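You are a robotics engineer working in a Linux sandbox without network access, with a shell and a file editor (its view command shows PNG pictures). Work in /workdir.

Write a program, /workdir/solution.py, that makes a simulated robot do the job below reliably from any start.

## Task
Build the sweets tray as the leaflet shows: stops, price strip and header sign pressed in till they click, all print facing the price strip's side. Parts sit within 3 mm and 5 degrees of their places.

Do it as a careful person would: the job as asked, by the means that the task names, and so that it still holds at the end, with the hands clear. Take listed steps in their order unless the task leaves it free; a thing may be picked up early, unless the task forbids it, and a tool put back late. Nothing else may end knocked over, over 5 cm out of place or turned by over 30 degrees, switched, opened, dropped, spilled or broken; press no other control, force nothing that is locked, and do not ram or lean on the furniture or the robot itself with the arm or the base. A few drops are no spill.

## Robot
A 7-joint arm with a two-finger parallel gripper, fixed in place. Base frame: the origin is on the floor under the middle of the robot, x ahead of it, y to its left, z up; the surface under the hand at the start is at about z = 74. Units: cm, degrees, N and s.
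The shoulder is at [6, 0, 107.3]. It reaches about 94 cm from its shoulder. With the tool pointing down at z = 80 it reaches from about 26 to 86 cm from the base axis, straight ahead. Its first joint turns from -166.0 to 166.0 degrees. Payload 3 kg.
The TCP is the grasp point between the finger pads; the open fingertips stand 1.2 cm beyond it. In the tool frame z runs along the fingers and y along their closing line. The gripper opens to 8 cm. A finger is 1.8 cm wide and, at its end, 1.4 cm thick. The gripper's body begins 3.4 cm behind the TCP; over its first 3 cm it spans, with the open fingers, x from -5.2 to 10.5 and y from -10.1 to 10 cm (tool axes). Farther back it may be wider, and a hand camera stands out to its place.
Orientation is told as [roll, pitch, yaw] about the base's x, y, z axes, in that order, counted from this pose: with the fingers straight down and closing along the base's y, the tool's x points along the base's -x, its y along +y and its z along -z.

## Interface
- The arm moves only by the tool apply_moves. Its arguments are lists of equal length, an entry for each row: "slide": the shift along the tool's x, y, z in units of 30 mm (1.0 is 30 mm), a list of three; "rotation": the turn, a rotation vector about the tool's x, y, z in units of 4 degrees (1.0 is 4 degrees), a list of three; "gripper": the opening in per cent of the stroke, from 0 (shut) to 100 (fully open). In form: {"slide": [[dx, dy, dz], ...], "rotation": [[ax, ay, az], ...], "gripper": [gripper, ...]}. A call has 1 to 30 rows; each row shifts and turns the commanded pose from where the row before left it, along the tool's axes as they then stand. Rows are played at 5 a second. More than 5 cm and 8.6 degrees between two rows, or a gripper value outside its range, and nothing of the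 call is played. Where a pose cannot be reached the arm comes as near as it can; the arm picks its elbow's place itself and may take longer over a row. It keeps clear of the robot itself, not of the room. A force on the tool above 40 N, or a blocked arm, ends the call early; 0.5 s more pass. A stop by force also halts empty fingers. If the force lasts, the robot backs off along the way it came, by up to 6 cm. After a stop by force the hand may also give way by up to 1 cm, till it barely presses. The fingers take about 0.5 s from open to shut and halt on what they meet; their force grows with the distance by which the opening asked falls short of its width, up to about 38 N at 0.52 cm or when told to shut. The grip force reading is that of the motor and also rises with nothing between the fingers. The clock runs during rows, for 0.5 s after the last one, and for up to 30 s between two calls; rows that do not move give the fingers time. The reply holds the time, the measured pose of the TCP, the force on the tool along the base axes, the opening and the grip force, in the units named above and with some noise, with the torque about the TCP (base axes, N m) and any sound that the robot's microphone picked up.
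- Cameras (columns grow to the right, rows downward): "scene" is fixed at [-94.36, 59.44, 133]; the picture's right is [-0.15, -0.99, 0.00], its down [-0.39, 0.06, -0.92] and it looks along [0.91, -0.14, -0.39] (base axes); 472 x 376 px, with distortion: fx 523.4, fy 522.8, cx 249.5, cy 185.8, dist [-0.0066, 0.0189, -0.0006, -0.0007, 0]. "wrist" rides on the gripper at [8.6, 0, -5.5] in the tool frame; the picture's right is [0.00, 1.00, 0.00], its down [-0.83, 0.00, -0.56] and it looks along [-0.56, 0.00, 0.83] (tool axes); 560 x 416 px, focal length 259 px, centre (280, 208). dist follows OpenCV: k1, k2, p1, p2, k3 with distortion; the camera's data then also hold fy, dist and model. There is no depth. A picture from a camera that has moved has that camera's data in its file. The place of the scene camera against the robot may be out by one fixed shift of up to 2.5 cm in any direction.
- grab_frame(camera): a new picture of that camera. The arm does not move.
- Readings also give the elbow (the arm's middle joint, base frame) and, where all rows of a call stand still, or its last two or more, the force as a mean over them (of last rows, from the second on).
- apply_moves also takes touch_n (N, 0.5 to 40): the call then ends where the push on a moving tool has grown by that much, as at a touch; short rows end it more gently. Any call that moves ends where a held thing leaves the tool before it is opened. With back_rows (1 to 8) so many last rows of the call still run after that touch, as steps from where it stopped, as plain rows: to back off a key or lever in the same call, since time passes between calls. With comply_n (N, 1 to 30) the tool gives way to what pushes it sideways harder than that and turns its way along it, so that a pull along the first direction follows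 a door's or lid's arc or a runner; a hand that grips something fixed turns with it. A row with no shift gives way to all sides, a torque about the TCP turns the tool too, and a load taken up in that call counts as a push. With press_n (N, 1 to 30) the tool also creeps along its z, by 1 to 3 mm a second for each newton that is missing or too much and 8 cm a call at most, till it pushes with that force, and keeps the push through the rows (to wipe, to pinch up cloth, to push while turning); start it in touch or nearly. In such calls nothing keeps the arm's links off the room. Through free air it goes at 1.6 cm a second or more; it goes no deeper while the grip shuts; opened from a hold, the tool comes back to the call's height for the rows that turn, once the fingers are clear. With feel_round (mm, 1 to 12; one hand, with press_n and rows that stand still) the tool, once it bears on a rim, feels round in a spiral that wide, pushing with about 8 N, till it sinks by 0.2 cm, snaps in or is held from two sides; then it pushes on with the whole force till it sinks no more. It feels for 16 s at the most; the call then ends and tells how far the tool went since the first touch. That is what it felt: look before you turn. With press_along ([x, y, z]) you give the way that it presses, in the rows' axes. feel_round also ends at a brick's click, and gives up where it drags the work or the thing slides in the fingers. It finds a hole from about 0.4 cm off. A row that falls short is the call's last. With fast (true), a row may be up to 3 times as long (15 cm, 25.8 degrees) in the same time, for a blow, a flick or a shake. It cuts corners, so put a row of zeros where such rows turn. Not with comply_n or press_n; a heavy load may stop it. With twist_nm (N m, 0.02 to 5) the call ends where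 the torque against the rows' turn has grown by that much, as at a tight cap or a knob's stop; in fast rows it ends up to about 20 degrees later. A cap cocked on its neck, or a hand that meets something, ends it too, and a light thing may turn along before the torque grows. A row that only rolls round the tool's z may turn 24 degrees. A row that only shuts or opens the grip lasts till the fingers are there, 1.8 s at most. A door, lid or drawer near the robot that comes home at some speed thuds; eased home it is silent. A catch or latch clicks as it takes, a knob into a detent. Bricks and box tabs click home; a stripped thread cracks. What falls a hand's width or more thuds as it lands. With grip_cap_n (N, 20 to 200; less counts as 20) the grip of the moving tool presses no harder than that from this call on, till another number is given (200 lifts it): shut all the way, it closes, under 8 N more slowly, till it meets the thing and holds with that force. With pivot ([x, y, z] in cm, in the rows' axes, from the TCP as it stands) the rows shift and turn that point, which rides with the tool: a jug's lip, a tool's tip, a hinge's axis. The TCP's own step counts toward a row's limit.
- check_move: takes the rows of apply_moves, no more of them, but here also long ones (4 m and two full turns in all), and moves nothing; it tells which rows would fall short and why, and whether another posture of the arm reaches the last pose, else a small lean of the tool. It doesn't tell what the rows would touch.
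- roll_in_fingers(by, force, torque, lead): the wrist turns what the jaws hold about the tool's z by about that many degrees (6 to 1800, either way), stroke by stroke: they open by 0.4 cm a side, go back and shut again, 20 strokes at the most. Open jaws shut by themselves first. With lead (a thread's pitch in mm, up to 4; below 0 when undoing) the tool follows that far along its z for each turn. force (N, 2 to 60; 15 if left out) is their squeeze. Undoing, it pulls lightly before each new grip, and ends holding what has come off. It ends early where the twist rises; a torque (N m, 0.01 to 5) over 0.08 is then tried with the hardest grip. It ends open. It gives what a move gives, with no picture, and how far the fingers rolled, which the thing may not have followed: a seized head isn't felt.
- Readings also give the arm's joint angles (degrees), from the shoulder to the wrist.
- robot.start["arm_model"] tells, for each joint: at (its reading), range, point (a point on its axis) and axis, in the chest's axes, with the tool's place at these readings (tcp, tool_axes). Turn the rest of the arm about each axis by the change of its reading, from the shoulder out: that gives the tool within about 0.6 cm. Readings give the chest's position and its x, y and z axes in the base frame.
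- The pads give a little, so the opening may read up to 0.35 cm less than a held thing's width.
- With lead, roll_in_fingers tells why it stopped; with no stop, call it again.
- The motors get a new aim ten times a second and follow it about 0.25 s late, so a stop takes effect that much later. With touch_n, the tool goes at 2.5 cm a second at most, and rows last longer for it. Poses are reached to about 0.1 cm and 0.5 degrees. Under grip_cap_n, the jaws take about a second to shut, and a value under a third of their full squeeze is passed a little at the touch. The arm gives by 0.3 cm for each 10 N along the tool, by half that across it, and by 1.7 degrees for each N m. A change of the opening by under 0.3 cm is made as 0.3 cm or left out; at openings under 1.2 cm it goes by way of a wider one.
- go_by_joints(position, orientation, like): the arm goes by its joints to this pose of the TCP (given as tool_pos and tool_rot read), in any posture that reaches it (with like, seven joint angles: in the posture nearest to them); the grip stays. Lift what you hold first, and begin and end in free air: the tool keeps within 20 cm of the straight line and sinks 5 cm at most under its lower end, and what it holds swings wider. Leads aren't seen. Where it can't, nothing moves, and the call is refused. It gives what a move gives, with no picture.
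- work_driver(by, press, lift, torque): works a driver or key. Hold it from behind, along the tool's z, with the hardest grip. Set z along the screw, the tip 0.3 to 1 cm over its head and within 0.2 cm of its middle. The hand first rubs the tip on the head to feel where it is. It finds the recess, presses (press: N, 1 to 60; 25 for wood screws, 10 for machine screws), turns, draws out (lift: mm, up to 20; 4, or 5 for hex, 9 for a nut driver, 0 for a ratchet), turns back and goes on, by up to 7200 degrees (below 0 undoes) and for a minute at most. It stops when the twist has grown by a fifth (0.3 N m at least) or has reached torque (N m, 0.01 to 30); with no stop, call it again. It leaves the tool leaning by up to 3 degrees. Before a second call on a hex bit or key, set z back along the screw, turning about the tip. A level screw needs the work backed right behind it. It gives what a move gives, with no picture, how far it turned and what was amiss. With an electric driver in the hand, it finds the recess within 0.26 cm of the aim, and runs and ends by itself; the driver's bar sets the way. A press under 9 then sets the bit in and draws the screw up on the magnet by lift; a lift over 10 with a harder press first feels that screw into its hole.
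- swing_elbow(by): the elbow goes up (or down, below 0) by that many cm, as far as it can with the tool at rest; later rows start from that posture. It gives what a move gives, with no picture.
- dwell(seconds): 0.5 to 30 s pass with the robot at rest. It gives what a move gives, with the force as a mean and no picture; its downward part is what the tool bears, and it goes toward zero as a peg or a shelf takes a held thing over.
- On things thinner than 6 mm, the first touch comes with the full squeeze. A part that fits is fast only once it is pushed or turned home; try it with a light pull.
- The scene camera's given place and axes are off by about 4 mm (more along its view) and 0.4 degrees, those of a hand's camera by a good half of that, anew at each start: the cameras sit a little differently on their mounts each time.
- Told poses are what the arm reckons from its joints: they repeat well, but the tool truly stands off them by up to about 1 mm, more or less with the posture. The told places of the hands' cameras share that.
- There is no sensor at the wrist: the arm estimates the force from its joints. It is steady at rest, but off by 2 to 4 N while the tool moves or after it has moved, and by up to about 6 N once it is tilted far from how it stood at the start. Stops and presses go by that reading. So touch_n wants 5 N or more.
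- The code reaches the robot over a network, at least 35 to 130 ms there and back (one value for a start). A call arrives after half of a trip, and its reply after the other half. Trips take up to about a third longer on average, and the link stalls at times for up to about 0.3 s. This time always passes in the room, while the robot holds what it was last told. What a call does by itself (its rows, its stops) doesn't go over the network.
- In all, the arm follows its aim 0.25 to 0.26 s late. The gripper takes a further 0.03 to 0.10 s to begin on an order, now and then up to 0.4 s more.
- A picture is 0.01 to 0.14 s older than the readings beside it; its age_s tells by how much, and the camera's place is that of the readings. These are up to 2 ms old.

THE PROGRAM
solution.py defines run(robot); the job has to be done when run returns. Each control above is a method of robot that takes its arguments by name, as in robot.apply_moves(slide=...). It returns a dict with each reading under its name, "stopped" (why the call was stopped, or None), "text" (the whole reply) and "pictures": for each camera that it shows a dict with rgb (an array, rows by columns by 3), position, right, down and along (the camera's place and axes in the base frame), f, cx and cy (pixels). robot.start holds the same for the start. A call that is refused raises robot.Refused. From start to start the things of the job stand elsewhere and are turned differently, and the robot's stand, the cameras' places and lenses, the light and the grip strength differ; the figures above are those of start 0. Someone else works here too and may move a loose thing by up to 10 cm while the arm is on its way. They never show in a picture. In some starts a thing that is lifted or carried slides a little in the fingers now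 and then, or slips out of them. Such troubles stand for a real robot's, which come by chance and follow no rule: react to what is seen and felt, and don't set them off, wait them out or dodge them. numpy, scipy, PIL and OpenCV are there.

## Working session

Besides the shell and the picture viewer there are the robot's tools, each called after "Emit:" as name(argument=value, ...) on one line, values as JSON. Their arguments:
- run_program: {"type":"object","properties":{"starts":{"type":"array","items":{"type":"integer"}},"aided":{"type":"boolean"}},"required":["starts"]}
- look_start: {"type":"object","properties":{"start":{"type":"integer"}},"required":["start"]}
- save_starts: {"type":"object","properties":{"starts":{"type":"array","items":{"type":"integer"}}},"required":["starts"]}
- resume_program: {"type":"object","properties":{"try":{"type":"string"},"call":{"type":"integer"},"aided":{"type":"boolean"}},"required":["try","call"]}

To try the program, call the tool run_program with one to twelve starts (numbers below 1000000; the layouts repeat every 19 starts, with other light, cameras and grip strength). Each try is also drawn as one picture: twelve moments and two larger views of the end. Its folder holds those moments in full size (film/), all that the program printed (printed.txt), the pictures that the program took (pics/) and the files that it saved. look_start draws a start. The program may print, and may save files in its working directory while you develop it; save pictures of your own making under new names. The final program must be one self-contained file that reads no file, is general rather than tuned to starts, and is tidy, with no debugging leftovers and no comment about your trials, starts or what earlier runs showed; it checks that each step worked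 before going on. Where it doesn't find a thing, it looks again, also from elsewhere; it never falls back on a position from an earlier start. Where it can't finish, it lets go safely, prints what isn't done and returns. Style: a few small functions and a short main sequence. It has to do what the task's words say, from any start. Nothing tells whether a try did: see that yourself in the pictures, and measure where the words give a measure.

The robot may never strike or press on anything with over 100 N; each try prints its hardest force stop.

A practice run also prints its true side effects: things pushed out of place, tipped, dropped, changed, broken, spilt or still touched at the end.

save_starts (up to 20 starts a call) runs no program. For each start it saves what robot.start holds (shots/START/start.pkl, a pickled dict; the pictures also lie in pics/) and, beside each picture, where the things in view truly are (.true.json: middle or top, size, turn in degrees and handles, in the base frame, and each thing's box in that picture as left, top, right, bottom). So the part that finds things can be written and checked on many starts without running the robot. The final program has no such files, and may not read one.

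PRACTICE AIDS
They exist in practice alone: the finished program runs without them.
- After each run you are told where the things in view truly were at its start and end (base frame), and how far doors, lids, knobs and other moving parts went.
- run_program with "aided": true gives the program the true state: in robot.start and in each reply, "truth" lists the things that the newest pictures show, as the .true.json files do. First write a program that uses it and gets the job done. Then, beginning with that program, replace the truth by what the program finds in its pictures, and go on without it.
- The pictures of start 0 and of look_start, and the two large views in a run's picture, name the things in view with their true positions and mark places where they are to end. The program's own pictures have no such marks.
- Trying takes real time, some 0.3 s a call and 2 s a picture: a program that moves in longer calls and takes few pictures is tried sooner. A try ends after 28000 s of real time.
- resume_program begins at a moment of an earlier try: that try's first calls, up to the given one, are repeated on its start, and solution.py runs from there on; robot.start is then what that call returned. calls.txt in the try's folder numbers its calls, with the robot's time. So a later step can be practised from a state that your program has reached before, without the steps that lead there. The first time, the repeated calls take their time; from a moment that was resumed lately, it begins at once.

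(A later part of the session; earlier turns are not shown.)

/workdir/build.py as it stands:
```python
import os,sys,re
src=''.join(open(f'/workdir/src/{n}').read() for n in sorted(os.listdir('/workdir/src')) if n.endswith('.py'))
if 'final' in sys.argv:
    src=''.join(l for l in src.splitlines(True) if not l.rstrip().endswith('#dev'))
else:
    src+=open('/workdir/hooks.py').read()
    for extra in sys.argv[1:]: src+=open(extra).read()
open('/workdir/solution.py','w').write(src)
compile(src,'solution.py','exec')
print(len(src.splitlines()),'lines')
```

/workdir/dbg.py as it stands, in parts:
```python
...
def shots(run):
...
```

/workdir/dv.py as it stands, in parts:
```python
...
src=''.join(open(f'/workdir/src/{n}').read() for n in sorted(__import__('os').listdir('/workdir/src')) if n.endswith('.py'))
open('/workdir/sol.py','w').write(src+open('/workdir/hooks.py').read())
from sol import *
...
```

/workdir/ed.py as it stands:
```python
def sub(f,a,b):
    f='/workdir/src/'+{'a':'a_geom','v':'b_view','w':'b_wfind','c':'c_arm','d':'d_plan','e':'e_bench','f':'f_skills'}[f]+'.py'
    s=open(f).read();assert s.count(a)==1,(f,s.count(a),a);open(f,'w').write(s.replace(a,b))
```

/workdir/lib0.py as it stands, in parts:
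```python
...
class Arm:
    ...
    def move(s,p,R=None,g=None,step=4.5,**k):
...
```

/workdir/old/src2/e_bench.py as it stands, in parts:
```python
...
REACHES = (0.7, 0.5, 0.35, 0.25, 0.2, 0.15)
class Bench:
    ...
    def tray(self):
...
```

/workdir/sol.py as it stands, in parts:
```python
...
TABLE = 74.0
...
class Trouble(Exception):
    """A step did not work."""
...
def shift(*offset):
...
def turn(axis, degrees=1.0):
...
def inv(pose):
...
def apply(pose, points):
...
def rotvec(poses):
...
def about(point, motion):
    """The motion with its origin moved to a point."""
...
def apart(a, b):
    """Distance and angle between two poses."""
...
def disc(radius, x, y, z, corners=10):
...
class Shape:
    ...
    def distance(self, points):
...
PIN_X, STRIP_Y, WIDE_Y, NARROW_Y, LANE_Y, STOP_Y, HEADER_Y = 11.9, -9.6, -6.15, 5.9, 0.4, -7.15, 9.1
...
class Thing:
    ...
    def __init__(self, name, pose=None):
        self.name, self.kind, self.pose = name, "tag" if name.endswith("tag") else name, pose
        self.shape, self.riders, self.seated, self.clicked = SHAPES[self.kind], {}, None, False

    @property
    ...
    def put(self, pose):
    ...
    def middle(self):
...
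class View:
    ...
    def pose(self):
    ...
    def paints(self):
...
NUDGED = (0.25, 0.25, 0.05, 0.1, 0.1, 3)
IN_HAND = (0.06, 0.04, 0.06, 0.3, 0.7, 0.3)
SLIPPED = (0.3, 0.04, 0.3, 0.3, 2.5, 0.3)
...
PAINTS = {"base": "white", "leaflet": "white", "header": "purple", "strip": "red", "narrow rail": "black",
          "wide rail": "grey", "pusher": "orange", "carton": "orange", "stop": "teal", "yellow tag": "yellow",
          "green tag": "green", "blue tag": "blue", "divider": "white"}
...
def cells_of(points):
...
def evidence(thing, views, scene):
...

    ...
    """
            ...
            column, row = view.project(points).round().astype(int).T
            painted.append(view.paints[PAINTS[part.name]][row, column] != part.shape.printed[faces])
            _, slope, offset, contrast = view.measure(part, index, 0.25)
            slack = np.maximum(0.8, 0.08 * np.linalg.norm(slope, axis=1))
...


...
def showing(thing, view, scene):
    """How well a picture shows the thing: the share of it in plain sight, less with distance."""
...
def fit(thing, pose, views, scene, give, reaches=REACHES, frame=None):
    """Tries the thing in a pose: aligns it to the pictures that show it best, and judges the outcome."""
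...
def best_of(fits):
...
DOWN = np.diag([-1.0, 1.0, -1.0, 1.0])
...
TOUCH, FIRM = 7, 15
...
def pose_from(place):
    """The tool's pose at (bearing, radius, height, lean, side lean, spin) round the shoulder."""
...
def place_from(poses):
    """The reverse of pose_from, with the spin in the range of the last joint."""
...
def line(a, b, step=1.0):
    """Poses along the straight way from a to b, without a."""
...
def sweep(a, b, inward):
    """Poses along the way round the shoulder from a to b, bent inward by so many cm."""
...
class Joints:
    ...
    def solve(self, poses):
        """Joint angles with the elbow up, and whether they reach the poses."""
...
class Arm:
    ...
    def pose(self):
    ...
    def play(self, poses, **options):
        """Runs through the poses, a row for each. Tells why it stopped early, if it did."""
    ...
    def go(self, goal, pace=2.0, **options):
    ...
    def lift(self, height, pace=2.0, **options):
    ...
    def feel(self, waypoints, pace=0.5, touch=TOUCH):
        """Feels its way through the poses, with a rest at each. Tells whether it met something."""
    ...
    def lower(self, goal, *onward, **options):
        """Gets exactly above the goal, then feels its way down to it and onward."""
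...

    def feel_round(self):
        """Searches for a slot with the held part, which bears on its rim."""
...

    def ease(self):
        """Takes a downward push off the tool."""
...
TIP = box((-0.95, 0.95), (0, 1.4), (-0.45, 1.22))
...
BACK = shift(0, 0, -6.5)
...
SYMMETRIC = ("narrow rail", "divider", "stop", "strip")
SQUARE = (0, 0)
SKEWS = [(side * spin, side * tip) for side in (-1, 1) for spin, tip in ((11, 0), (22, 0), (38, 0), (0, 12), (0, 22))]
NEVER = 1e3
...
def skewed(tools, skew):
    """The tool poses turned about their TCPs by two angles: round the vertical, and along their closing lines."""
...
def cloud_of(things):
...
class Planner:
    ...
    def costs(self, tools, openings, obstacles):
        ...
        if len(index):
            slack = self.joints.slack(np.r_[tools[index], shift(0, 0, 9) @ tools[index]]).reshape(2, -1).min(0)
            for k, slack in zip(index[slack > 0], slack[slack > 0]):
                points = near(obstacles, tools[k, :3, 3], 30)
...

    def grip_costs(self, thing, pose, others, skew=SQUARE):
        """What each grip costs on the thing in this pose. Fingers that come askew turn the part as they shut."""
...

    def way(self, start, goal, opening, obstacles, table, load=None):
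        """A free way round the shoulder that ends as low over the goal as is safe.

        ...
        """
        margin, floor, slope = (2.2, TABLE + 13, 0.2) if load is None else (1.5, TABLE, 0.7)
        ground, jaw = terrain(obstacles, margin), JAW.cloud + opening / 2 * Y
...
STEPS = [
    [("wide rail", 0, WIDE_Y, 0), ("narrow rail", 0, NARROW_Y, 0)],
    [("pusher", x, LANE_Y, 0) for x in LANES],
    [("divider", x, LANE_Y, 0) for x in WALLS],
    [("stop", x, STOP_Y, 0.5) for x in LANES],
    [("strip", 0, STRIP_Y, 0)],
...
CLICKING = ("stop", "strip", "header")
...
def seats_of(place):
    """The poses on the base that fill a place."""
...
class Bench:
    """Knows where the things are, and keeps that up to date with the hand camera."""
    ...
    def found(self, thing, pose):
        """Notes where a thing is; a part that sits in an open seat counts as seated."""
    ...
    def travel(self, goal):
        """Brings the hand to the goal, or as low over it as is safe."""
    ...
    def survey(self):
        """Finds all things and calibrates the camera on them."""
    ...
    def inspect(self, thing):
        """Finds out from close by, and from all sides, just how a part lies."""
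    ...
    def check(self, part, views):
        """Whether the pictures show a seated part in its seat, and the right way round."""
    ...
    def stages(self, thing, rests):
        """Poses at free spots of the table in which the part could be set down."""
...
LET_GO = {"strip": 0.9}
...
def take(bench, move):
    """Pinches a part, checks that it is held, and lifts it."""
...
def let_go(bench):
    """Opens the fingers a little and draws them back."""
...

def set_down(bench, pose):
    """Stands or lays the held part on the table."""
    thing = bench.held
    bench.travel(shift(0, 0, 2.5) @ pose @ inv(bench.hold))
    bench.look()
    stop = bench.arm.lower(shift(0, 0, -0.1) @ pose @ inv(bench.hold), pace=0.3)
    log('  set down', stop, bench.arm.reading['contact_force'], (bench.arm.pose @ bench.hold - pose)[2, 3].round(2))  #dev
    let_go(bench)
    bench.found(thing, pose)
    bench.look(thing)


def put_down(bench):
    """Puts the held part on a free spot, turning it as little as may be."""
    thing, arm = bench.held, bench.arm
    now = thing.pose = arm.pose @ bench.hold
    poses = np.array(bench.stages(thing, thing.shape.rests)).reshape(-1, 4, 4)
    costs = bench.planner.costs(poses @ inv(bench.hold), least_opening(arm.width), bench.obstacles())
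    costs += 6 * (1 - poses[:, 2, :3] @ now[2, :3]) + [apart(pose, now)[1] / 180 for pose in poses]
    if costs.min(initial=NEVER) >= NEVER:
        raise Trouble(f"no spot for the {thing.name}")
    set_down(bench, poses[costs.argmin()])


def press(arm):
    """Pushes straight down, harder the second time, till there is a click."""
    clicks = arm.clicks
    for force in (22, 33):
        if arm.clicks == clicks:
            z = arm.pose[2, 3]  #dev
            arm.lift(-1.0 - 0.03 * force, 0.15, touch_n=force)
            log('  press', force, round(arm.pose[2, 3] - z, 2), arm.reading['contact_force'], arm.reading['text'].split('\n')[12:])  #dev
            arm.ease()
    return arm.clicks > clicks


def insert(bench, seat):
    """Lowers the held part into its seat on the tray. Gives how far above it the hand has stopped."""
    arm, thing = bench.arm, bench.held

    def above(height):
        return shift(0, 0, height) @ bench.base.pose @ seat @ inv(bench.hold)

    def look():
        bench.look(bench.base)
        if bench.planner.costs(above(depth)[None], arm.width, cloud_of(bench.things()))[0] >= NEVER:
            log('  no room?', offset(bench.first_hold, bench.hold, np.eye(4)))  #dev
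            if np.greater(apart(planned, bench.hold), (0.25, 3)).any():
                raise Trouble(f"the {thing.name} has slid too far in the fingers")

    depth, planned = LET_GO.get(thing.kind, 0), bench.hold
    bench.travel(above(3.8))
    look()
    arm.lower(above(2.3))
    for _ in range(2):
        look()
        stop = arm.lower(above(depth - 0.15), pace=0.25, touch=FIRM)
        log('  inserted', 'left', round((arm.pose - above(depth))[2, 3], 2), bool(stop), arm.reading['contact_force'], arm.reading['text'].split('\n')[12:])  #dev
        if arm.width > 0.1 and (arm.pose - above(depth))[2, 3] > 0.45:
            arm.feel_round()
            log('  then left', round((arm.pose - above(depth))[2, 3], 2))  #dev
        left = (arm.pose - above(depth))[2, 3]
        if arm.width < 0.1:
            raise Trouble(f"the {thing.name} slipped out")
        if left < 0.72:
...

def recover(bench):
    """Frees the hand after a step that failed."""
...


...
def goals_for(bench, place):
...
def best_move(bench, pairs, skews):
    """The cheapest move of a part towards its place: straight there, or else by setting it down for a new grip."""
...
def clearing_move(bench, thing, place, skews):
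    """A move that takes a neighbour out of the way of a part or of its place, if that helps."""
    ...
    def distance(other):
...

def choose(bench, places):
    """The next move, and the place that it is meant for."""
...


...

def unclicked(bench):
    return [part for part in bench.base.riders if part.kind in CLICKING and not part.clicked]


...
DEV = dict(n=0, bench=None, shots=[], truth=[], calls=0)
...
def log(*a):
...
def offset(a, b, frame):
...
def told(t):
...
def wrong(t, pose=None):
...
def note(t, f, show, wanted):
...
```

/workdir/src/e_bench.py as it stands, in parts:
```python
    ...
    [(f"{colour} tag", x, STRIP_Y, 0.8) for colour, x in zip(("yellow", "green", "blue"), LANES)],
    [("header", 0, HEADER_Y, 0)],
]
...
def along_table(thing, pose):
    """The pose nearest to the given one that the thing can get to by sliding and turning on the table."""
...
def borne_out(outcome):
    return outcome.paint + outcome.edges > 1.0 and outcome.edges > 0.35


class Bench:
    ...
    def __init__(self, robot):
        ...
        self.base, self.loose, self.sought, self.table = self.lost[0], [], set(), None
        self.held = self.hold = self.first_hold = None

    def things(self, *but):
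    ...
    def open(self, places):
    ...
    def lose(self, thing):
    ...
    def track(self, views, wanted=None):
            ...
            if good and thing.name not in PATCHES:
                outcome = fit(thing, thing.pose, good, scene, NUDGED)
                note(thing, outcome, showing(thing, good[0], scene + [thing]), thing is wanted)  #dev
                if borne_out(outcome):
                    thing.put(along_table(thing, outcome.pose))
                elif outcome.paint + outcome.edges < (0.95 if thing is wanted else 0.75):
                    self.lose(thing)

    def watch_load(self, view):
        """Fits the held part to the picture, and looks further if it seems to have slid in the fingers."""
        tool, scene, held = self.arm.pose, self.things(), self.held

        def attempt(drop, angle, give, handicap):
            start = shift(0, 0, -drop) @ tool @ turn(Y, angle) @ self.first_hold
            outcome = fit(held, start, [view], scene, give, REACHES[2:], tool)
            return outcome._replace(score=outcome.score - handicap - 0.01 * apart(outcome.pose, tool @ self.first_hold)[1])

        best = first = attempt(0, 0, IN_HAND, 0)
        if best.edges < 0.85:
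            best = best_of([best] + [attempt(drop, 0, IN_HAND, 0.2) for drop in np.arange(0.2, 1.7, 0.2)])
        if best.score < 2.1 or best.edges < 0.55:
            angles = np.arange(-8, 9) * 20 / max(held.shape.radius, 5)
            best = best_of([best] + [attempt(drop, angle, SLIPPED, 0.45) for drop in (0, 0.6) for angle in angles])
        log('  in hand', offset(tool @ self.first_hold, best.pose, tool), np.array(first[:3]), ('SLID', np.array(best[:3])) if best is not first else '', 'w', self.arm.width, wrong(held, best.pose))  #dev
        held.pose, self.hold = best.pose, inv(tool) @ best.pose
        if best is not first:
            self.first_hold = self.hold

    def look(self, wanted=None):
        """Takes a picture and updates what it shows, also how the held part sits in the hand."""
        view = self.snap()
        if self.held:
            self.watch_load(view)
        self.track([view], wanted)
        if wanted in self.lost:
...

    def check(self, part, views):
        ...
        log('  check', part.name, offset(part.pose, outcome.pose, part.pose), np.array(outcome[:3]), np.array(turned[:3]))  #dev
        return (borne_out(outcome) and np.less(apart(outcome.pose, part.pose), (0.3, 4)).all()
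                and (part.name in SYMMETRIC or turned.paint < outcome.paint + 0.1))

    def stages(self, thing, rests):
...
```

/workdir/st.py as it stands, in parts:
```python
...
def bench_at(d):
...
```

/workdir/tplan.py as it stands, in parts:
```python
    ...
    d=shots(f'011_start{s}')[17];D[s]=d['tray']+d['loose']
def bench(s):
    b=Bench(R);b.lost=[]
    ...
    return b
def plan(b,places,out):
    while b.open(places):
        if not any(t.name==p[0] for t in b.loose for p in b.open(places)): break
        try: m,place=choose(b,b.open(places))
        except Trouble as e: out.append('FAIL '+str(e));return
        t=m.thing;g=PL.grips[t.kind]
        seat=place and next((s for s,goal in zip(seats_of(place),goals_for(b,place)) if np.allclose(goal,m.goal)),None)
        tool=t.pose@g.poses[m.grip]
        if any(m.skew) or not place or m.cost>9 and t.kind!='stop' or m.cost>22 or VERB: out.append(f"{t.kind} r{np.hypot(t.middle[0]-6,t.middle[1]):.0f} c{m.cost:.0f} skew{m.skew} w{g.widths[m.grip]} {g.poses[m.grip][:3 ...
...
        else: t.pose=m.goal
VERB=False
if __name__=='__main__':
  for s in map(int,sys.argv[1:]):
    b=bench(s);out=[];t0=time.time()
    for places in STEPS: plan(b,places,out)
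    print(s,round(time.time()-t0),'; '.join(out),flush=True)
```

```bash
cd /workdir && export OMP_NUM_THREADS=1 OPENBLAS_NUM_THREADS=1 && python - <<'E'
from ed import sub
sub('e','[("header", 0, HEADER_Y, 0)]','[("header", 0, HEADER_Y, 0.15)]')
# shade counts as no evidence
sub('w','''            painted.append(view.paints[PAINTS[part.name]][row, column] != part.shape.printed[faces])
''','''            own, shaded = (view.paints[paint][row, column] for paint in (PAINTS[part.name], "black"))
            painted.append(np.where(shaded & ~own, 0.5, own != part.shape.printed[faces]))
''')
sub('v','''IN_HAND = (''','''UNTURNED = (0.1, 0.1, 0.05, 0.05, 0.05, 0.01)
IN_HAND = (''')
sub('e','''    return outcome.paint + outcome.edges > 1.0 and outcome.edges > 0.35''','''    return outcome.paint + outcome.edges > 1.0 and outcome.edges > 0.45''')
sub('e','''                outcome = fit(thing, thing.pose, good, scene, NUDGED)
                note(thing, outcome, showing(thing, good[0], scene + [thing]), thing is wanted)  #dev
                if borne_out(outcome):
                    thing.put(along_table(thing, outcome.pose))
                elif outcome.paint + outcome.edges < (0.95 if thing is wanted else 0.75):
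                    self.lose(thing)
''','''                outcome = fit(thing, thing.pose, good, scene, NUDGED)
                if thing is self.base:
                    steady = fit(thing, thing.pose, good, scene, UNTURNED, REACHES[3:])
                    outcome = steady if steady.edges > outcome.edges - 0.1 else outcome
                note(thing, outcome, showing(thing, good[0], scene + [thing]), thing is wanted)  #dev
                if borne_out(outcome):
                    thing.put(along_table(thing, outcome.pose))
                elif thing is wanted or outcome.paint + outcome.edges < 0.8:
                    self.lose(thing)
''')
sub('e','''        return (borne_out(outcome) and np.less(apart(outcome.pose, part.pose), (0.3, 4)).all()
                and (part.name in SYMMETRIC or turned.paint < outcome.paint + 0.1))
''','''        backwards = part.name not in SYMMETRIC and turned.paint > outcome.paint + 0.1 and turned.edges > outcome.edges - 0.08
        return borne_out(outcome) and np.less(apart(outcome.pose, part.pose), (0.3, 4)).all() and not backwards
''')
s=open('src/e_bench.py').read()
a=s.index('    def watch_load');b=s.index('    def look(')
s=s[:a]+'''    def watch_load(self, view):
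        """Fits the held part to the picture, and looks further if it seems to have slid or swung in the fingers."""
        tool, scene, held = self.arm.pose, self.things(), self.held

        def attempt(drop, angle=None):
            start = shift(0, 0, -drop) @ tool @ self.first_hold
            if angle is not None:
                points = apply(start, held.shape.cloud)
                pinched = points[np.linalg.norm(apply(inv(tool), points)[:, ::2], axis=1).argmin()]
                start = about(pinched, turn(tool[:3, 1], angle)) @ start
            outcome = fit(held, start, [view], scene, IN_HAND if angle is None else SLIPPED, REACHES[2:], tool)
            doubt = 0.3 * (drop > 0) + 0.3 * (angle is not None) + 0.005 * apart(outcome.pose, tool @ self.first_hold)[1]
            return outcome._replace(score=outcome.score + outcome.edges - doubt)

        best = first = attempt(0)
        if best.edges < 0.85:
            best = best_of([best] + [attempt(drop) for drop in np.arange(0.2, 1.9, 0.2)])
        if best.edges < 0.6:
            angles = np.arange(-8, 9) * 20 / max(held.shape.radius, 4)
            best = best_of([best] + [attempt(drop, angle) for drop in (0, 0.6, 1.2) for angle in angles])
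        log('  in hand', offset(tool @ self.first_hold, best.pose, tool), np.array(first[:3]), ('SLID', np.array(best[:3])) if best is not first else '', 'w', self.arm.width, wrong(held, best.pose))  #dev
        held.pose, self.hold, self.sure = best.pose, inv(tool) @ best.pose, borne_out(best)
        if best is not first:
            self.first_hold = self.hold

'''+s[b:]
s=s.replace("self.held = self.hold = self.first_hold = None","self.held = self.hold = self.first_hold = self.sure = None")
open('src/e_bench.py','w').write(s)
E
cat > t9.py <<'E'
from st import *
import re
rng=np.random.default_rng(0);sol.log=lambda *a:None
res={}
for run in sys.argv[2:]:
    S=shots(run)
    for n,d in S.items():
        if not d['held']: continue
        DEV['truth']=d['truth']
        b,v=bench_at(d);f0=b.first_hold;t0=time.time();b.watch_load(v);h=b.hold
        if b.first_hold is not f0 or not b.sure: print(run,n,b.held.name,'SLID',offset(d['tool']@f0,b.held.pose,d['tool']),b.sure,wrong(b.held),round(time.time()-t0,1))
        if sys.argv[1]=='s' and b.held.kind=='divider':
            dz=rng.choice([.3,.5,.8,1.2]);b.first_hold=inv(d['tool'])@shift(0,0,dz)@d['tool']@h;b.watch_load(v)
            res.setdefault(dz,[]).append(round((d['tool']@(b.hold-h))[2,3],1))
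print(res)
E
(python t9.py s 012_start0 012_start3 012_start4 012_start6 012_start7 > v/p1.txt 2>&1 &); python t9.py s 012_start11 012_start14 012_start15 012_start18; sleep 8; cat v/p1.txt
```

```text
012_start11 39 pusher SLID [-0.07 -0.04  0.72  0.1  -0.44  0.1 ] True err [0. 0. 0.] tilt 1/0 0.2
012_start11 72 stop SLID [-0.01 -0.04  1.56 -0.02 -0.04 -0.01] True err [ 0.1 -0.1 -0.1] tilt 0/1 0.1
012_start11 115 blue tag SLID [-0.12  0.03  0.57 -0.07 -0.13 -0.01] True err [ 0.  -0.1  0. ] tilt 0/0 0.1
012_start14 96 stop SLID [-0.13  0.01 -0.04 -0.18 30.68  0.08] False err [-0.3  0.2  0.8] tilt 67/97 0.5
012_start15 125 yellow tag SLID [-0.06 -0.01  0.06 -0.02  0.06  0.03] True err [ 0.   0.1 -0.1] tilt 0/0 0.1
{np.float64(1.2): [np.float64(0.0), np.float64(0.0), np.float64(0.3), np.float64(0.3), np.float64(0.0), np.float64(0.2), np.float64(0.2), np.float64(0.3), np.float64(0.0)], np.float64(0.8): [np.float64(0.0), np.float64(0.3), np.float64(0.0), np.float64(-0.1), np.float64(0.0), np.float64(0.0), np.float64(0.8), np.float64(0.1), np.float64(0.0), np.float64(0.2), np.float64(0.2), np.float64(0.2)], np.float64(0.5): [np.float64(0.4), np.float64(0.4), np.float64(0.4), np.float64(0.4)], np.float64(0.3): [np.float64(-0.1), np.float64(0.1), np.float64(-0.0), np.float64(0.2), np.float64(0.1), np.float64(0.3), np.float64(0.2), np.float64(0.3)]}
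Traceback (most recent call last):
  File "/workdir/t9.py", line 1, in <module>
    from st import *
  File "/workdir/st.py", line 4, in <module>
    PL=Planner(Joints(R.start));sol.Planner=lambda j:PL
       ^^^^^^^
NameError: name 'Planner' is not defined
```

```bash
cd /workdir && export OMP_NUM_THREADS=1 OPENBLAS_NUM_THREADS=1 && python - <<'E'
from ed import sub
s=open('dv.py').read()
s=s.replace("open('/workdir/sol.py','w').write(src+open('/workdir/hooks.py').read())","src+=open('/workdir/hooks.py').read()\nif open('/workdir/sol.py').read()!=src:\n    import os;open(f'/tmp/sol{os.getpid()}','w').write(src);os.system(f'cp /tmp/sol{os.getpid()} /workdir/sol.tmp{os.getpid()}; mv /workdir/sol.tmp{os.getpid()} /workdir/sol.py')")
open('dv.py','w').write(s)

sub('d','''            slack = self.joints.slack(np.r_[tools[index], shift(0, 0, 9) @ tools[index]]).reshape(2, -1).min(0)
''','''            passed = np.r_[tools[index], shift(0, 0, 9) @ tools[index], shift(0, 0, 6) @ tools[index] @ BACK]
            slack = self.joints.slack(passed).reshape(3, -1).min(0)
''')
sub('d','(11, 0), (22, 0), (38, 0), (0, 12), (0, 22))','(11, 0), (22, 0), (0, 12), (0, 22), (18, 18))')
sub('d','else (1.5, TABLE, 0.7)','else (2.0, TABLE, 0.7)')
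sub('d','''    def way(self''','''    def drag_for(self, thing, others, table):
        """A pose of the shut fingertips on a low face of the part, and a shift towards more room and reach."""
        shape, obstacles = thing.shape, cloud_of(others)
        tops = apply(thing.pose, shape.skin[shape.normals @ thing.pose[2, :3] > 0.9])
        under = apply(inv(thing.pose), tops[:, None] + disc(0.5, 0, 0, -0.12, 6))
        tops = tops[(tops[:, 2] < TABLE + 2.2) & (shape.distance(under).max(1) < 0)]
        if not len(tops):
            return None
        tops, bearing = tops[::len(tops) // 40 + 1], place_from(shift(thing.middle) @ DOWN)[0]
        hands = np.array([pose_from([bearing, 0, 0, lean, 0, spin]) for lean in (0, 16, 32, 45) for spin in (0, 90, 180, -90)])
        tips = np.r_[TIP, TIP * [1, -1, 1]] @ hands[:, :3, :3].swapaxes(1, 2)
        hands[:, :3, 3] = [-tip[tip[:, 2] < tip[:, 2].min() + 0.1].mean(0) for tip in tips]
        tools = np.array([shift(top + 0.4 * Z) @ hand for top in tops for hand in hands])
        costs = self.costs(tools, 0, cloud_of(others + [thing]))
        costs += np.repeat(np.linalg.norm(tops - thing.middle, axis=1), len(hands))
        tool, drags = tools[costs.argmin()], []
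        for offset in disc(5, 0, 0, 0, 12) if costs.min() < NEVER else ():
            goal = shift(offset) @ thing.pose
            gaps = [shape.distance(apply(inv(shift(offset * part) @ thing.pose), obstacles)).min() for part in (0, 0.3, 0.6, 1)]
            if (min(gaps) > min(gaps[0], 0.5) - 0.1 and table[cells_of(apply(goal, shape.corners))].all()
                    and self.costs((shift(offset) @ tool)[None], 0, obstacles)[0] < NEVER):
                strain = abs(place_from(shift(offset + thing.middle) @ DOWN)[1] - 55) ** 2 / 100
                drags.append((min(self.grip_costs(thing, goal, others).min(), 15) + strain - min(gaps[-1], 5), offset))
        return (shift(0, 0, -0.4) @ tool, min(drags, key=lambda drag: drag[0])[1]) if drags else None

    def way(self''')
sub('v','''SHAPES[self.kind], {}, None, False''','''SHAPES[self.kind], {}, None, False
        self.drags = 0''')

sub('c','''    def feel_round(self):''','''    def aim(self, goal, point):
        """Goes to the goal; what the wrist then still lacks of its turn is made up for at a point of the tool."""
        for _ in range(3):
            if abs(rotvec(goal @ inv(self.pose))[2]) > 0.22:
                self.play([goal] * 2)
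        return shift(apply(goal, point) - apply(self.pose, point)) @ self.pose

    def feel_round(self):''')

s=open('src/f_skills.py').read()
a=s.index('def set_down');b=s.index('def put_down')
s=s[:a]+'''def set_down(bench, pose):
    """Stands or lays the held part on the table."""
    thing = bench.held
    bench.travel(shift(0, 0, 2.5) @ pose @ inv(bench.hold))
    planned = bench.hold
    bench.look()
    if bench.sure and apart(planned, bench.hold)[1] < 5:
        goal = shift(0, 0, -0.1) @ pose @ inv(bench.hold)
    else:
        goal = shift(0, 0, -1.0) @ pose @ inv(planned)
    stop = bench.arm.lower(goal, pace=0.3)
    log('  set down', stop, bench.arm.reading['contact_force'], (bench.arm.pose @ bench.hold - pose)[2, 3].round(2))  #dev
    let_go(bench)
    bench.found(thing, pose)
    bench.look(thing)


def drag(bench, thing):
    """Draws a part that cannot be pinched where it lies along the table with the fingertips, if that can be done."""
    arm, plan = bench.arm, thing.drags < 4 and bench.planner.drag_for(thing, bench.things(thing), bench.table)
    if not plan:
        return False
    (tool, offset), before = plan, thing.middle
    log('DRAG', thing.name, told(thing), place_from(tool), offset)  #dev
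    thing.drags += 1
    arm.opening = 0
    bench.travel(tool @ BACK)
    bench.look(thing)
    tool = shift(thing.middle - before) @ tool
    arm.lower(tool @ BACK, shift(0, 0, 0.4) @ tool, shift(0, 0, -0.15) @ tool)
    log('  on it', (arm.pose - tool)[:3, 3], arm.reading['contact_force'], arm.reading['text'].split('\\n')[12:])  #dev
    arm.play([arm.pose] * 3 + line(arm.pose, shift(offset) @ arm.pose, 0.3), press_n=6, press_along=(-arm.pose[2, :3]).tolist())
    log('  dragged', (arm.pose - tool)[:3, 3], arm.reading['contact_force'], arm.reading['text'].split('\\n')[12:])  #dev
    arm.lift(3)
    thing.put(shift(offset) @ thing.pose)
    bench.inspect(thing)
    return True


'''+s[b:]
a=s.index('def press(');b=s.index('def recover')
s=s[:a]+'''def press(arm):
    """Pushes straight down, harder each time, till there is a click."""
    clicks = arm.clicks
    for force in (22, 33, 37):
        if arm.clicks == clicks:
            z = arm.pose[2, 3]  #dev
            arm.lift(-1.0 - 0.03 * force, 0.15, touch_n=force)
            log('  press', force, round(arm.pose[2, 3] - z, 2), arm.reading['contact_force'], arm.reading['text'].split('\\n')[12:])  #dev
            arm.ease()
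    return arm.clicks > clicks


def insert(bench, seat):
    """Lowers the held part into its seat on the tray. Gives how far above it the hand has stopped."""
    arm, thing = bench.arm, bench.held

    def above(height):
        return shift(0, 0, height) @ bench.base.pose @ seat @ inv(bench.hold)

    def look():
        bench.look(bench.base)
        cramped = bench.planner.costs(above(depth)[None], arm.width, cloud_of(bench.things()))[0] >= NEVER
        if not bench.sure or cramped and np.greater(apart(planned, bench.hold), (0.25, 3)).any():
            raise Trouble(f"the {thing.name} has slid too far in the fingers")

    depth, planned = LET_GO.get(thing.kind, 0), bench.hold
    bench.travel(above(3.8))
    look()
    arm.lower(above(2.3))
    for _ in range(2):
        look()
        start = arm.aim(above(2.3), apply(bench.hold, np.zeros(3)))
        log('  aimed', offset(above(2.3), arm.pose, bench.base.pose @ seat))  #dev
        way_down = 2.3 - depth + 0.15 + apart(inv(planned), inv(bench.hold))[0]
        stop = arm.feel([start, shift(0, 0, -way_down) @ start], pace=0.25, touch=FIRM)
        log('  inserted', 'left', round((arm.pose - above(depth))[2, 3], 2), bool(stop), offset(above(depth), arm.pose, bench.base.pose @ seat), arm.reading['contact_force'], arm.reading['text'].split('\\n')[12:])  #dev
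        if arm.width > 0.1 and (arm.pose - above(depth))[2, 3] > 0.5:
            arm.feel_round()
            log('  then left', round((arm.pose - above(depth))[2, 3], 2))  #dev
        left = (arm.pose - above(depth))[2, 3]
        if arm.width < 0.1:
            raise Trouble(f"the {thing.name} slipped out")
        if left < 0.72:
            return left
        arm.go(above(2.3), 0.6)
    raise Trouble(f"the {thing.name} does not go into its seat")


def seat_part(bench, place, seat):
    """Sets the held part in, presses it if it is to click, and makes sure that it sits."""
    arm, thing, clicks = bench.arm, bench.held, bench.arm.clicks
    left = insert(bench, seat)
    if thing.kind in CLICKING and thing.kind not in LET_GO:
        thing.clicked = arm.clicks > clicks or press(arm)
    let_go(bench)
    bench.seat(thing, place, seat)
    sits = bench.check(thing, [bench.look()]) and left < 0.35
    if not sits and not thing.clicked:
        bench.inspect(thing)


def press_home(bench, thing):
    """Presses a seated part in with the shut fingertips, at its middle and then near its ends."""
    arm = bench.arm
    arm.opening = 0
    for x in (0, -0.78, 0.78, 0):
        def tools():
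            top = thing.pose @ shift(x * thing.shape.high[0], 0, thing.shape.high[2] + TIP[:, 2].max())
            return np.array([top @ turn(Z, spin) @ DOWN for spin in (90, -90)])
        side = bench.planner.costs(shift(0, 0, 0.4) @ tools(), 0, bench.obstacles()).argmin()
        bench.travel(shift(0, 0, 4) @ tools()[side])
        bench.look(bench.base)
        clicks = arm.clicks
        arm.lower(tools()[side], pace=0.3)
        log('  top', round((arm.pose - tools()[side])[2, 3], 2))  #dev
        if (arm.pose - tools()[side])[2, 3] > 0.5:
            arm.lift(6)
            bench.inspect(thing)
            raise Trouble(f"the {thing.name} stands too high")
        thing.clicked = arm.clicks > clicks or press(arm)
        arm.lift(6)
        if thing.clicked:
            return
    print(f"The {thing.name} is down and was pressed hard, but no click was heard.")
    thing.clicked = True


'''+s[b:]
a=s.index('def choose');b=s.index('def unclicked')
s=s[:a]+'''def carry_out(bench, move, place):
    """Takes a part and brings it to its seat, or to a spot on the table. A grip that fails costs more from then on."""
    thing, seats = move.thing, zip(seats_of(place), goals_for(bench, place)) if place else []
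    seat = next((seat for seat, goal in seats if np.allclose(goal, move.goal)), None)
    grips = bench.planner.grips[thing.kind]
    log('MOVE', thing.name, told(thing), 'cost', round(move.cost, 1), 'grip', grips.poses[move.grip][:3, 3], grips.widths[move.grip], 'lean', round(np.degrees(np.arccos(np.clip(-(thing.pose @ grips.poses[move.grip])[2, 2], -1, 1)))), 'skew', move.skew, place if seat is not None else ('stage' if place else 'clear', move.goal[2, :3]))  #dev
    upright, weakness = thing.pose[2, 2] > 0.9, grips.weakness[move.grip]
    grips.weakness[move.grip] = 2 * weakness + 0.5
    take(bench, move)
    if bench.held and seat is not None:
        seat_part(bench, place, seat)
    elif bench.held:
        set_down(bench, move.goal)
        if thing.kind == "tag" and not upright:
            bench.inspect(thing)
    grips.weakness[move.grip] = weakness


def advance(bench, places):
    """Makes one move towards filling the open places."""
    first = {place[0]: place for place in places[::-1]}
    pairs = [(thing, first[thing.name]) for thing in bench.loose if thing.name in first]
    if not pairs or bench.base in bench.lost:
        raise Trouble(f"the {places[0][0] if not pairs else 'base'} is not to be found")
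    for skews in ([SQUARE], SKEWS):
        clearing = (clearing_move(bench, *pair, skews) for pair in pairs)
        choice = best_move(bench, pairs, skews) or next(filter(None, clearing), None)
        if choice:
            return carry_out(bench, *choice)
        if any(drag(bench, thing) for thing, _ in pairs):
            return None
    raise Trouble(f"no way to bring the {pairs[0][0].name} to its seat")


'''+s[b:]
open('src/f_skills.py','w').write(s)

s=open('tplan.py').read()
a=s.index('def plan(');b=s.index('VERB=False')
s=s[:a]+'''def plan(b,places,out):
    def carry(b,m,place):
        t=m.thing;g=PL.grips[t.kind]
        seat=place and next((s for s,goal in zip(seats_of(place),goals_for(b,place)) if np.allclose(goal,m.goal)),None)
        tool=t.pose@g.poses[m.grip]
        if any(m.skew) or not place or m.cost>12 and t.kind!='stop' or m.cost>22 or VERB: out.append(f"{t.kind} r{np.hypot(t.middle[0]-6,t.middle[1]):.0f} c{m.cost:.0f} skew{m.skew} w{g.widths[m.grip]} {g.poses[m.grip][:3,3]} lean{np.degrees(np.arccos(np.clip(-tool[2,2],-1,1))):.0f} {'clear' if not place else '' if seat is not None else 'stage'+str(m.goal[2,:3].round()+0)}")
        try:
            home=pose_from([30,50,95,0,0,0]);PL.way(home,skewed(tool,m.skew)@BACK,3,b.obstacles(),b.table)
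            PL.way(shift(0,0,1.5)@tool,shift(0,0,3)@m.goal@inv(g.poses[m.grip]),g.widths[m.grip],cloud_of(b.things(t)),b.table,apply(inv(g.poses[m.grip]),t.shape.cloud))
        except Trouble: out.append('NOWAY '+t.kind)
        if seat is not None and place and not any(m.skew): b.seat(t,place,seat)
        elif any(m.skew): t.pose=b.stages(t,[shift(-t.pose[:2,3],-TABLE)@t.pose])[0]
        else: t.pose=m.goal
    def dr(b,t):
        p=t.drags<4 and PL.drag_for(t,b.things(t),b.table)
        if p: out.append(f'DRAG {t.kind} {place_from(p[0]).round()} {p[1]}');t.drags+=1;t.pose=shift(p[1])@t.pose
        return bool(p)
    sol.carry_out=carry;sol.drag=dr
    while b.open(places):
        if not any(t.name==p[0] for t in b.loose for p in b.open(places)): break
        try: advance(b,b.open(places))
        except Trouble as e: out.append('FAIL '+str(e));return
'''+s[b:]
s=s.replace("def bench(s):","""for s in (0,3,4,6,7,11,13,14,15,18):
    S_=shots(f'012_start{s}');d=[d for d in S_.values() if d['tray'] and len(d['loose'])>10][4];D[s]=d['tray']+d['loose']
def bench(s):""")
open('tplan.py','w').write(s)
E
python -c "import dv"; (python tplan.py 15 6 0 1 2 3 4 5 7 > v/p1.txt 2>&1 &) ; python tplan.py 8 9 10 11 12 13 14 16 17 18; sleep 20; cat v/p1.txt
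```

```text
3.8541481494903564 {'wide rail': (556, 6), 'narrow rail': (446, 6), 'strip': (513, 6), 'pusher': (294, 7), 'divider': (290, 6), 'stop': (320, 6), 'tag': (800, 6), 'header': (246, 5)}
8 35 NOWAY wide rail; NOWAY stop; NOWAY stop; NOWAY stop; NOWAY stop; NOWAY stop
9 30 NOWAY stop; NOWAY stop; NOWAY stop; NOWAY stop
10 33 NOWAY wide rail; NOWAY stop; NOWAY stop; NOWAY stop; NOWAY stop
11 45 NOWAY stop; NOWAY stop; NOWAY stop; NOWAY stop; NOWAY stop; NOWAY stop; header r84 c6 skew(0, 0) w0.42 [-2.5  0.   9.4] lean16 clear; tag r89 c13 skew(0, 0) w4.6 [ 0.  -1.1  3.2] lean48 stage[0. 0. 1.]; NOWAY tag
12 35 NOWAY stop; NOWAY stop; NOWAY stop; NOWAY stop; header r89 c9 skew(0, 22) w0.42 [-2.5  0.   9.4] lean16 ; NOWAY header
13 29 pusher r88 c13 skew(0, 0) w2.4 [0.  5.6 1.9] lean16 stage[0. 0. 1.]; NOWAY stop; NOWAY stop; NOWAY stop; NOWAY stop
14 26 NOWAY wide rail; NOWAY stop; NOWAY stop; DRAG stop [ 75.  87.  76.  32.   0. -90.] [-0. -5.  0.]; DRAG stop [74. 83. 76. 16.  0. 90.] [-2.5  -4.33  0.  ]; NOWAY stop
16 29 NOWAY stop; NOWAY stop; NOWAY stop; NOWAY stop
17 22 NOWAY stop; NOWAY stop; NOWAY stop
18 45 NOWAY stop; NOWAY stop; NOWAY stop; NOWAY stop; NOWAY stop; NOWAY tag
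3.8071341514587402 {'wide rail': (556, 6), 'narrow rail': (446, 6), 'strip': (513, 6), 'pusher': (294, 7), 'divider': (290, 6), 'stop': (320, 6), 'tag': (800, 6), 'header': (246, 5)}
15 43 divider r87 c8 skew(0, 22) w0.3 [0.  0.  5.3] lean16 ; NOWAY divider; NOWAY stop; NOWAY stop; NOWAY stop; NOWAY stop; NOWAY stop; NOWAY stop
6 37 NOWAY stop; NOWAY stop; NOWAY stop; DRAG stop [ 62.  61.  77.  -0.   0. -90.] [-4.33  2.5   0.  ]; NOWAY stop; NOWAY stop; tag r71 c13 skew(0, 0) w4.6 [0.  1.1 3.2] lean32 stage[0. 0. 1.]; NOWAY tag
0 31 NOWAY stop; NOWAY stop; NOWAY stop; NOWAY stop
1 37 NOWAY stop; NOWAY stop; NOWAY stop; NOWAY stop; NOWAY stop; NOWAY stop
2 40 NOWAY stop; NOWAY stop; NOWAY stop; NOWAY stop; NOWAY stop; NOWAY stop
3 41 header r75 c4 skew(0, 0) w0.42 [0.  0.  9.4] lean0 clear; NOWAY stop; NOWAY stop; NOWAY stop; NOWAY stop; NOWAY stop; NOWAY stop
4 28 NOWAY stop; NOWAY stop; NOWAY stop; NOWAY stop; header r87 c7 skew(0, -22) w0.42 [0.  0.  9.4] lean0 ; NOWAY header
5 25 NOWAY stop; NOWAY stop; NOWAY stop; NOWAY tag
7 24 NOWAY stop; NOWAY stop; DRAG stop [ 63.  88.  76.  32.   0. -90.] [-2.5  -4.33  0.  ]; NOWAY stop; NOWAY stop; header r84 c7 skew(0, -22) w0.42 [0.  0.  9.4] lean0 ; NOWAY header
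```

```bash
cd /workdir && export OMP_NUM_THREADS=1 OPENBLAS_NUM_THREADS=1 && git status 2>/dev/null | head -2; grep -n "def drag\|def aim\|def carry_out\|def drag_for" src/*.py; cat > t8.py <<'E'
from tplan import *
b=bench(8)
def carry(b,m,place):
    t=m.thing;g=PL.grips[t.kind];tool=t.pose@g.poses[m.grip]
    for name,(a,z,kw) in dict(go=(pose_from([30,50,95,0,0,0]),skewed(tool,m.skew)@BACK,()),carry=(shift(0,0,1.5)@tool,shift(0,0,3)@m.goal@inv(g.poses[m.grip]),(apply(inv(g.poses[m.grip]),t.shape.cloud),))).items():
        print(t.name,name,place_from(a),place_from(z),PL.joints.slack([a,z]))
        try: PL.way(a,z,3,cloud_of(b.things(t)),b.table,*kw);print('ok')
        except Trouble: print('NOWAY',PL.joints.slack(sweep(a,z,0)))
sol.carry_out=carry
advance(b,STEPS[0][:1]);advance(b,STEPS[3])
E
python t8.py
```

```text
src/c_arm.py:154:    def aim(self, goal, point):
src/d_plan.py:165:    def drag_for(self, thing, others, table):
src/f_skills.py:76:def drag(bench, thing):
src/f_skills.py:257:def carry_out(bench, move, place):
3.772836446762085 {'wide rail': (556, 6), 'narrow rail': (446, 6), 'strip': (513, 6), 'pusher': (294, 7), 'divider': (290, 6), 'stop': (320, 6), 'tag': (800, 6), 'header': (246, 5)}
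wide rail go [30. 50. 95. -0.  0.  0.] [ 47.36  35.88  82.24   1.19  15.96 -94.3 ] [34.22 11.39]
ok
wide rail carry [ 50.2   36.06  77.5    1.98  15.89 -97.14] [ 47.09  51.52  80.09  -0.49 -15.98 -92.08] [ 7.96 -6.44]
NOWAY [ 7.96  6.28  4.85  3.73  3.02  2.82  3.21  4.19  5.65  7.48  7.08  3.18  0.01 -2.58 -4.7  -6.44]
stop go [30. 50. 95. -0.  0.  0.] [67.28 76.4  81.08  4.74 33.4  81.92] [34.22 35.88]
ok
stop carry [69.95 76.99 77.17  6.28 33.15 79.26] [ 99.31  67.26  79.6   51.98  37.34 125.69] [ 30.71 -39.59]
NOWAY [ 30.71  32.02  33.23  34.35  35.4   36.37  37.29  37.2   35.89  34.65  33.48  32.38  31.35  30.38  29.47  28.63  27.84  27.1   26.42  25.84  25.35  24.95  24.64  24.4   21.04  17.4   13.76  10.12
   6.5    2.89  -0.69  -4.23  -7.73 -11.18 -14.57 -17.9  -21.18 -24.41 -27.57 -30.68 -33.72 -36.69 -39.59]
```

```bash
cd /workdir && export OMP_NUM_THREADS=1 OPENBLAS_NUM_THREADS=1 && sed -i 's/shift(0,0,3)@m.goal@inv(g.poses\[m.grip\])/shift(0,0,3)@m.goal@g.poses[m.grip]/' tplan.py && (python tplan.py 15 6 0 1 2 3 4 5 7 > v/p1.txt 2>&1 &) ; python tplan.py 8 9 10 11 12 13 14 16 17 18; sleep 10; cat v/p1.txt
```

```text
3.7402286529541016 {'wide rail': (556, 6), 'narrow rail': (446, 6), 'strip': (513, 6), 'pusher': (294, 7), 'divider': (290, 6), 'stop': (320, 6), 'tag': (800, 6), 'header': (246, 5)}
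8 34 
9 29 
10 29 
11 40 header r84 c6 skew(0, 0) w0.42 [-2.5  0.   9.4] lean16 clear; tag r89 c13 skew(0, 0) w4.6 [ 0.  -1.1  3.2] lean48 stage[0. 0. 1.]
12 32 NOWAY stop; header r89 c9 skew(0, 22) w0.42 [-2.5  0.   9.4] lean16 ; NOWAY header
13 28 pusher r88 c13 skew(0, 0) w2.4 [0.  5.6 1.9] lean16 stage[0. 0. 1.]
14 25 DRAG stop [ 75.  87.  76.  32.   0. -90.] [-0. -5.  0.]; DRAG stop [74. 83. 76. 16.  0. 90.] [-2.5  -4.33  0.  ]
16 30 
17 23 
18 46 
3.728081226348877 {'wide rail': (556, 6), 'narrow rail': (446, 6), 'strip': (513, 6), 'pusher': (294, 7), 'divider': (290, 6), 'stop': (320, 6), 'tag': (800, 6), 'header': (246, 5)}
15 41 divider r87 c8 skew(0, 22) w0.3 [0.  0.  5.3] lean16 ; NOWAY divider
6 34 DRAG stop [ 62.  61.  77.  -0.   0. -90.] [-4.33  2.5   0.  ]; tag r71 c13 skew(0, 0) w4.6 [0.  1.1 3.2] lean32 stage[0. 0. 1.]
0 28 
1 32 
2 36 
3 39 header r75 c4 skew(0, 0) w0.42 [0.  0.  9.4] lean0 clear
4 28 header r87 c7 skew(0, -22) w0.42 [0.  0.  9.4] lean0 ; NOWAY header
5 25 
7 25 DRAG stop [ 63.  88.  76.  32.   0. -90.] [-2.5  -4.33  0.  ]; header r84 c7 skew(0, -22) w0.42 [0.  0.  9.4] lean0 ; NOWAY header
```

```bash
cd /workdir && export OMP_NUM_THREADS=1 OPENBLAS_NUM_THREADS=1 && cat > t8.py <<'E'
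from tplan import *
b=bench(12)
way=PL.way
def w(a,z,*r):
    try: return way(a,z,*r)
    except Trouble:
        print('NOWAY',len(r),place_from(a),place_from(z),PL.joints.slack([a,z]));t=sweep(a,z,0);print(PL.joints.slack(t));print(PL.joints.solve(t)[0][::4]);raise
PL.way=w;out=[]
for places in STEPS[:4]: plan(b,places,out)
print(out)
E
python t8.py
```

```text
3.5055131912231445 {'wide rail': (556, 6), 'narrow rail': (446, 6), 'strip': (513, 6), 'pusher': (294, 7), 'divider': (290, 6), 'stop': (320, 6), 'tag': (800, 6), 'header': (246, 5)}
NOWAY 3 [30. 50. 95. -0.  0.  0.] [ 17.91  67.72  81.08 -33.62   2.88 175.1 ] [34.22 -3.21]
[34.22 34.67 35.13 35.6  36.07 36.55 37.04 37.53 38.03 38.53 39.04 39.56 40.08 40.61 41.15 41.69 42.24 42.79 43.35 43.92 44.49 45.07 45.66 46.25 46.85 47.46 48.07 48.69 49.31 49.95 50.59 51.23 51.89
 52.55 53.22 53.89 54.58 55.27 55.97 56.68 57.4  58.12 58.86 59.6  60.36 60.28 59.43 58.58 57.71 56.84 55.95 55.06 54.15 53.22 52.28 51.33 50.36 49.37 48.18 46.62 45.02 43.36 41.64 39.85 37.99 36.04
 33.99 31.83 29.52 27.05 24.35 21.37 17.97 13.91  8.55 -3.21]
[[  30.02    1.89    0.    135.89    0.01   42.22    0.02]
 [  29.33    4.8     0.01  132.93    0.23   44.07   -9.51]
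 [  28.64    7.69    0.02  129.88    0.43   46.03  -19.03]
 [  27.95   10.58    0.03  126.72    0.61   48.08  -28.53]
 [  27.26   13.48    0.04  123.46    0.77   50.24  -38.01]
 [  26.56   16.4     0.05  120.08    0.92   52.49  -47.48]
 [  25.87   19.34    0.05  116.58    1.06   54.85  -56.93]
 [  25.19   22.32    0.06  112.93    1.19   57.31  -66.36]
 [  24.5    25.35    0.06  109.12    1.3    59.89  -75.79]
 [  23.81   28.44    0.07  105.14    1.41   62.58  -85.2 ]
 [  23.12   31.61    0.07  100.94    1.51   65.4   -94.6 ]
 [  22.44   34.89    0.07   96.51    1.6    68.36 -103.98]
 [  21.75   38.29    0.08   91.78    1.69   71.48 -113.35]
 [  21.06   41.85    0.08   86.7     1.77   74.79 -122.7 ]
 [  20.38   45.64    0.09   81.16    1.85   78.33 -132.04]
 [  19.69   49.74    0.09   75.02    1.93   82.18 -141.36]
 [  19.     54.29    0.1    67.99    2.01   86.45 -150.66]
 [  18.32   59.61    0.1    59.52    2.09   91.4  -159.92]
 [  17.63   66.58    0.12   47.97    2.18   97.77 -169.12]]
['NOWAY stop']
```

```bash
cd /workdir && export OMP_NUM_THREADS=1 OPENBLAS_NUM_THREADS=1 && python - <<'E'
from ed import sub
sub('d','''            passed = np.r_[tools[index], shift(0, 0, 9) @ tools[index], shift(0, 0, 6) @ tools[index] @ BACK]
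''','''            passed = np.r_[tools[index], shift(0, 0, 9) @ tools[index], tools[index] @ BACK]
''')
E
python t8.py | tail -3
cat > x_drag.py <<'E'

def _run(robot):
    bench = Bench(robot)
    bench.survey()
    stops = sorted((t for t in bench.loose if t.kind == 'stop' and t.pose[2, 2] < .5), key=lambda t: (-bench.planner.grip_costs(t, t.pose, bench.things(t)).min(), -np.hypot(t.middle[0] - 6, t.middle[1])))
    pushers = sorted((t for t in bench.loose if t.kind == 'pusher'), key=lambda t: -np.hypot(t.middle[0] - 6, t.middle[1]))
    for t in stops[:1] + stops[:2] + pushers[:1]:
        try:
            log('RESULT', drag(bench, t), told(t), bench.planner.grip_costs(t, t.pose, bench.things(t)).min())
        except Trouble as e:
            log('TROUBLE', e)
E
python build.py x_drag.py
```

```text
3.445970296859741 {'wide rail': (556, 6), 'narrow rail': (446, 6), 'strip': (513, 6), 'pusher': (294, 7), 'divider': (290, 6), 'stop': (320, 6), 'tag': (800, 6), 'header': (246, 5)}
[]
1726 lines
```

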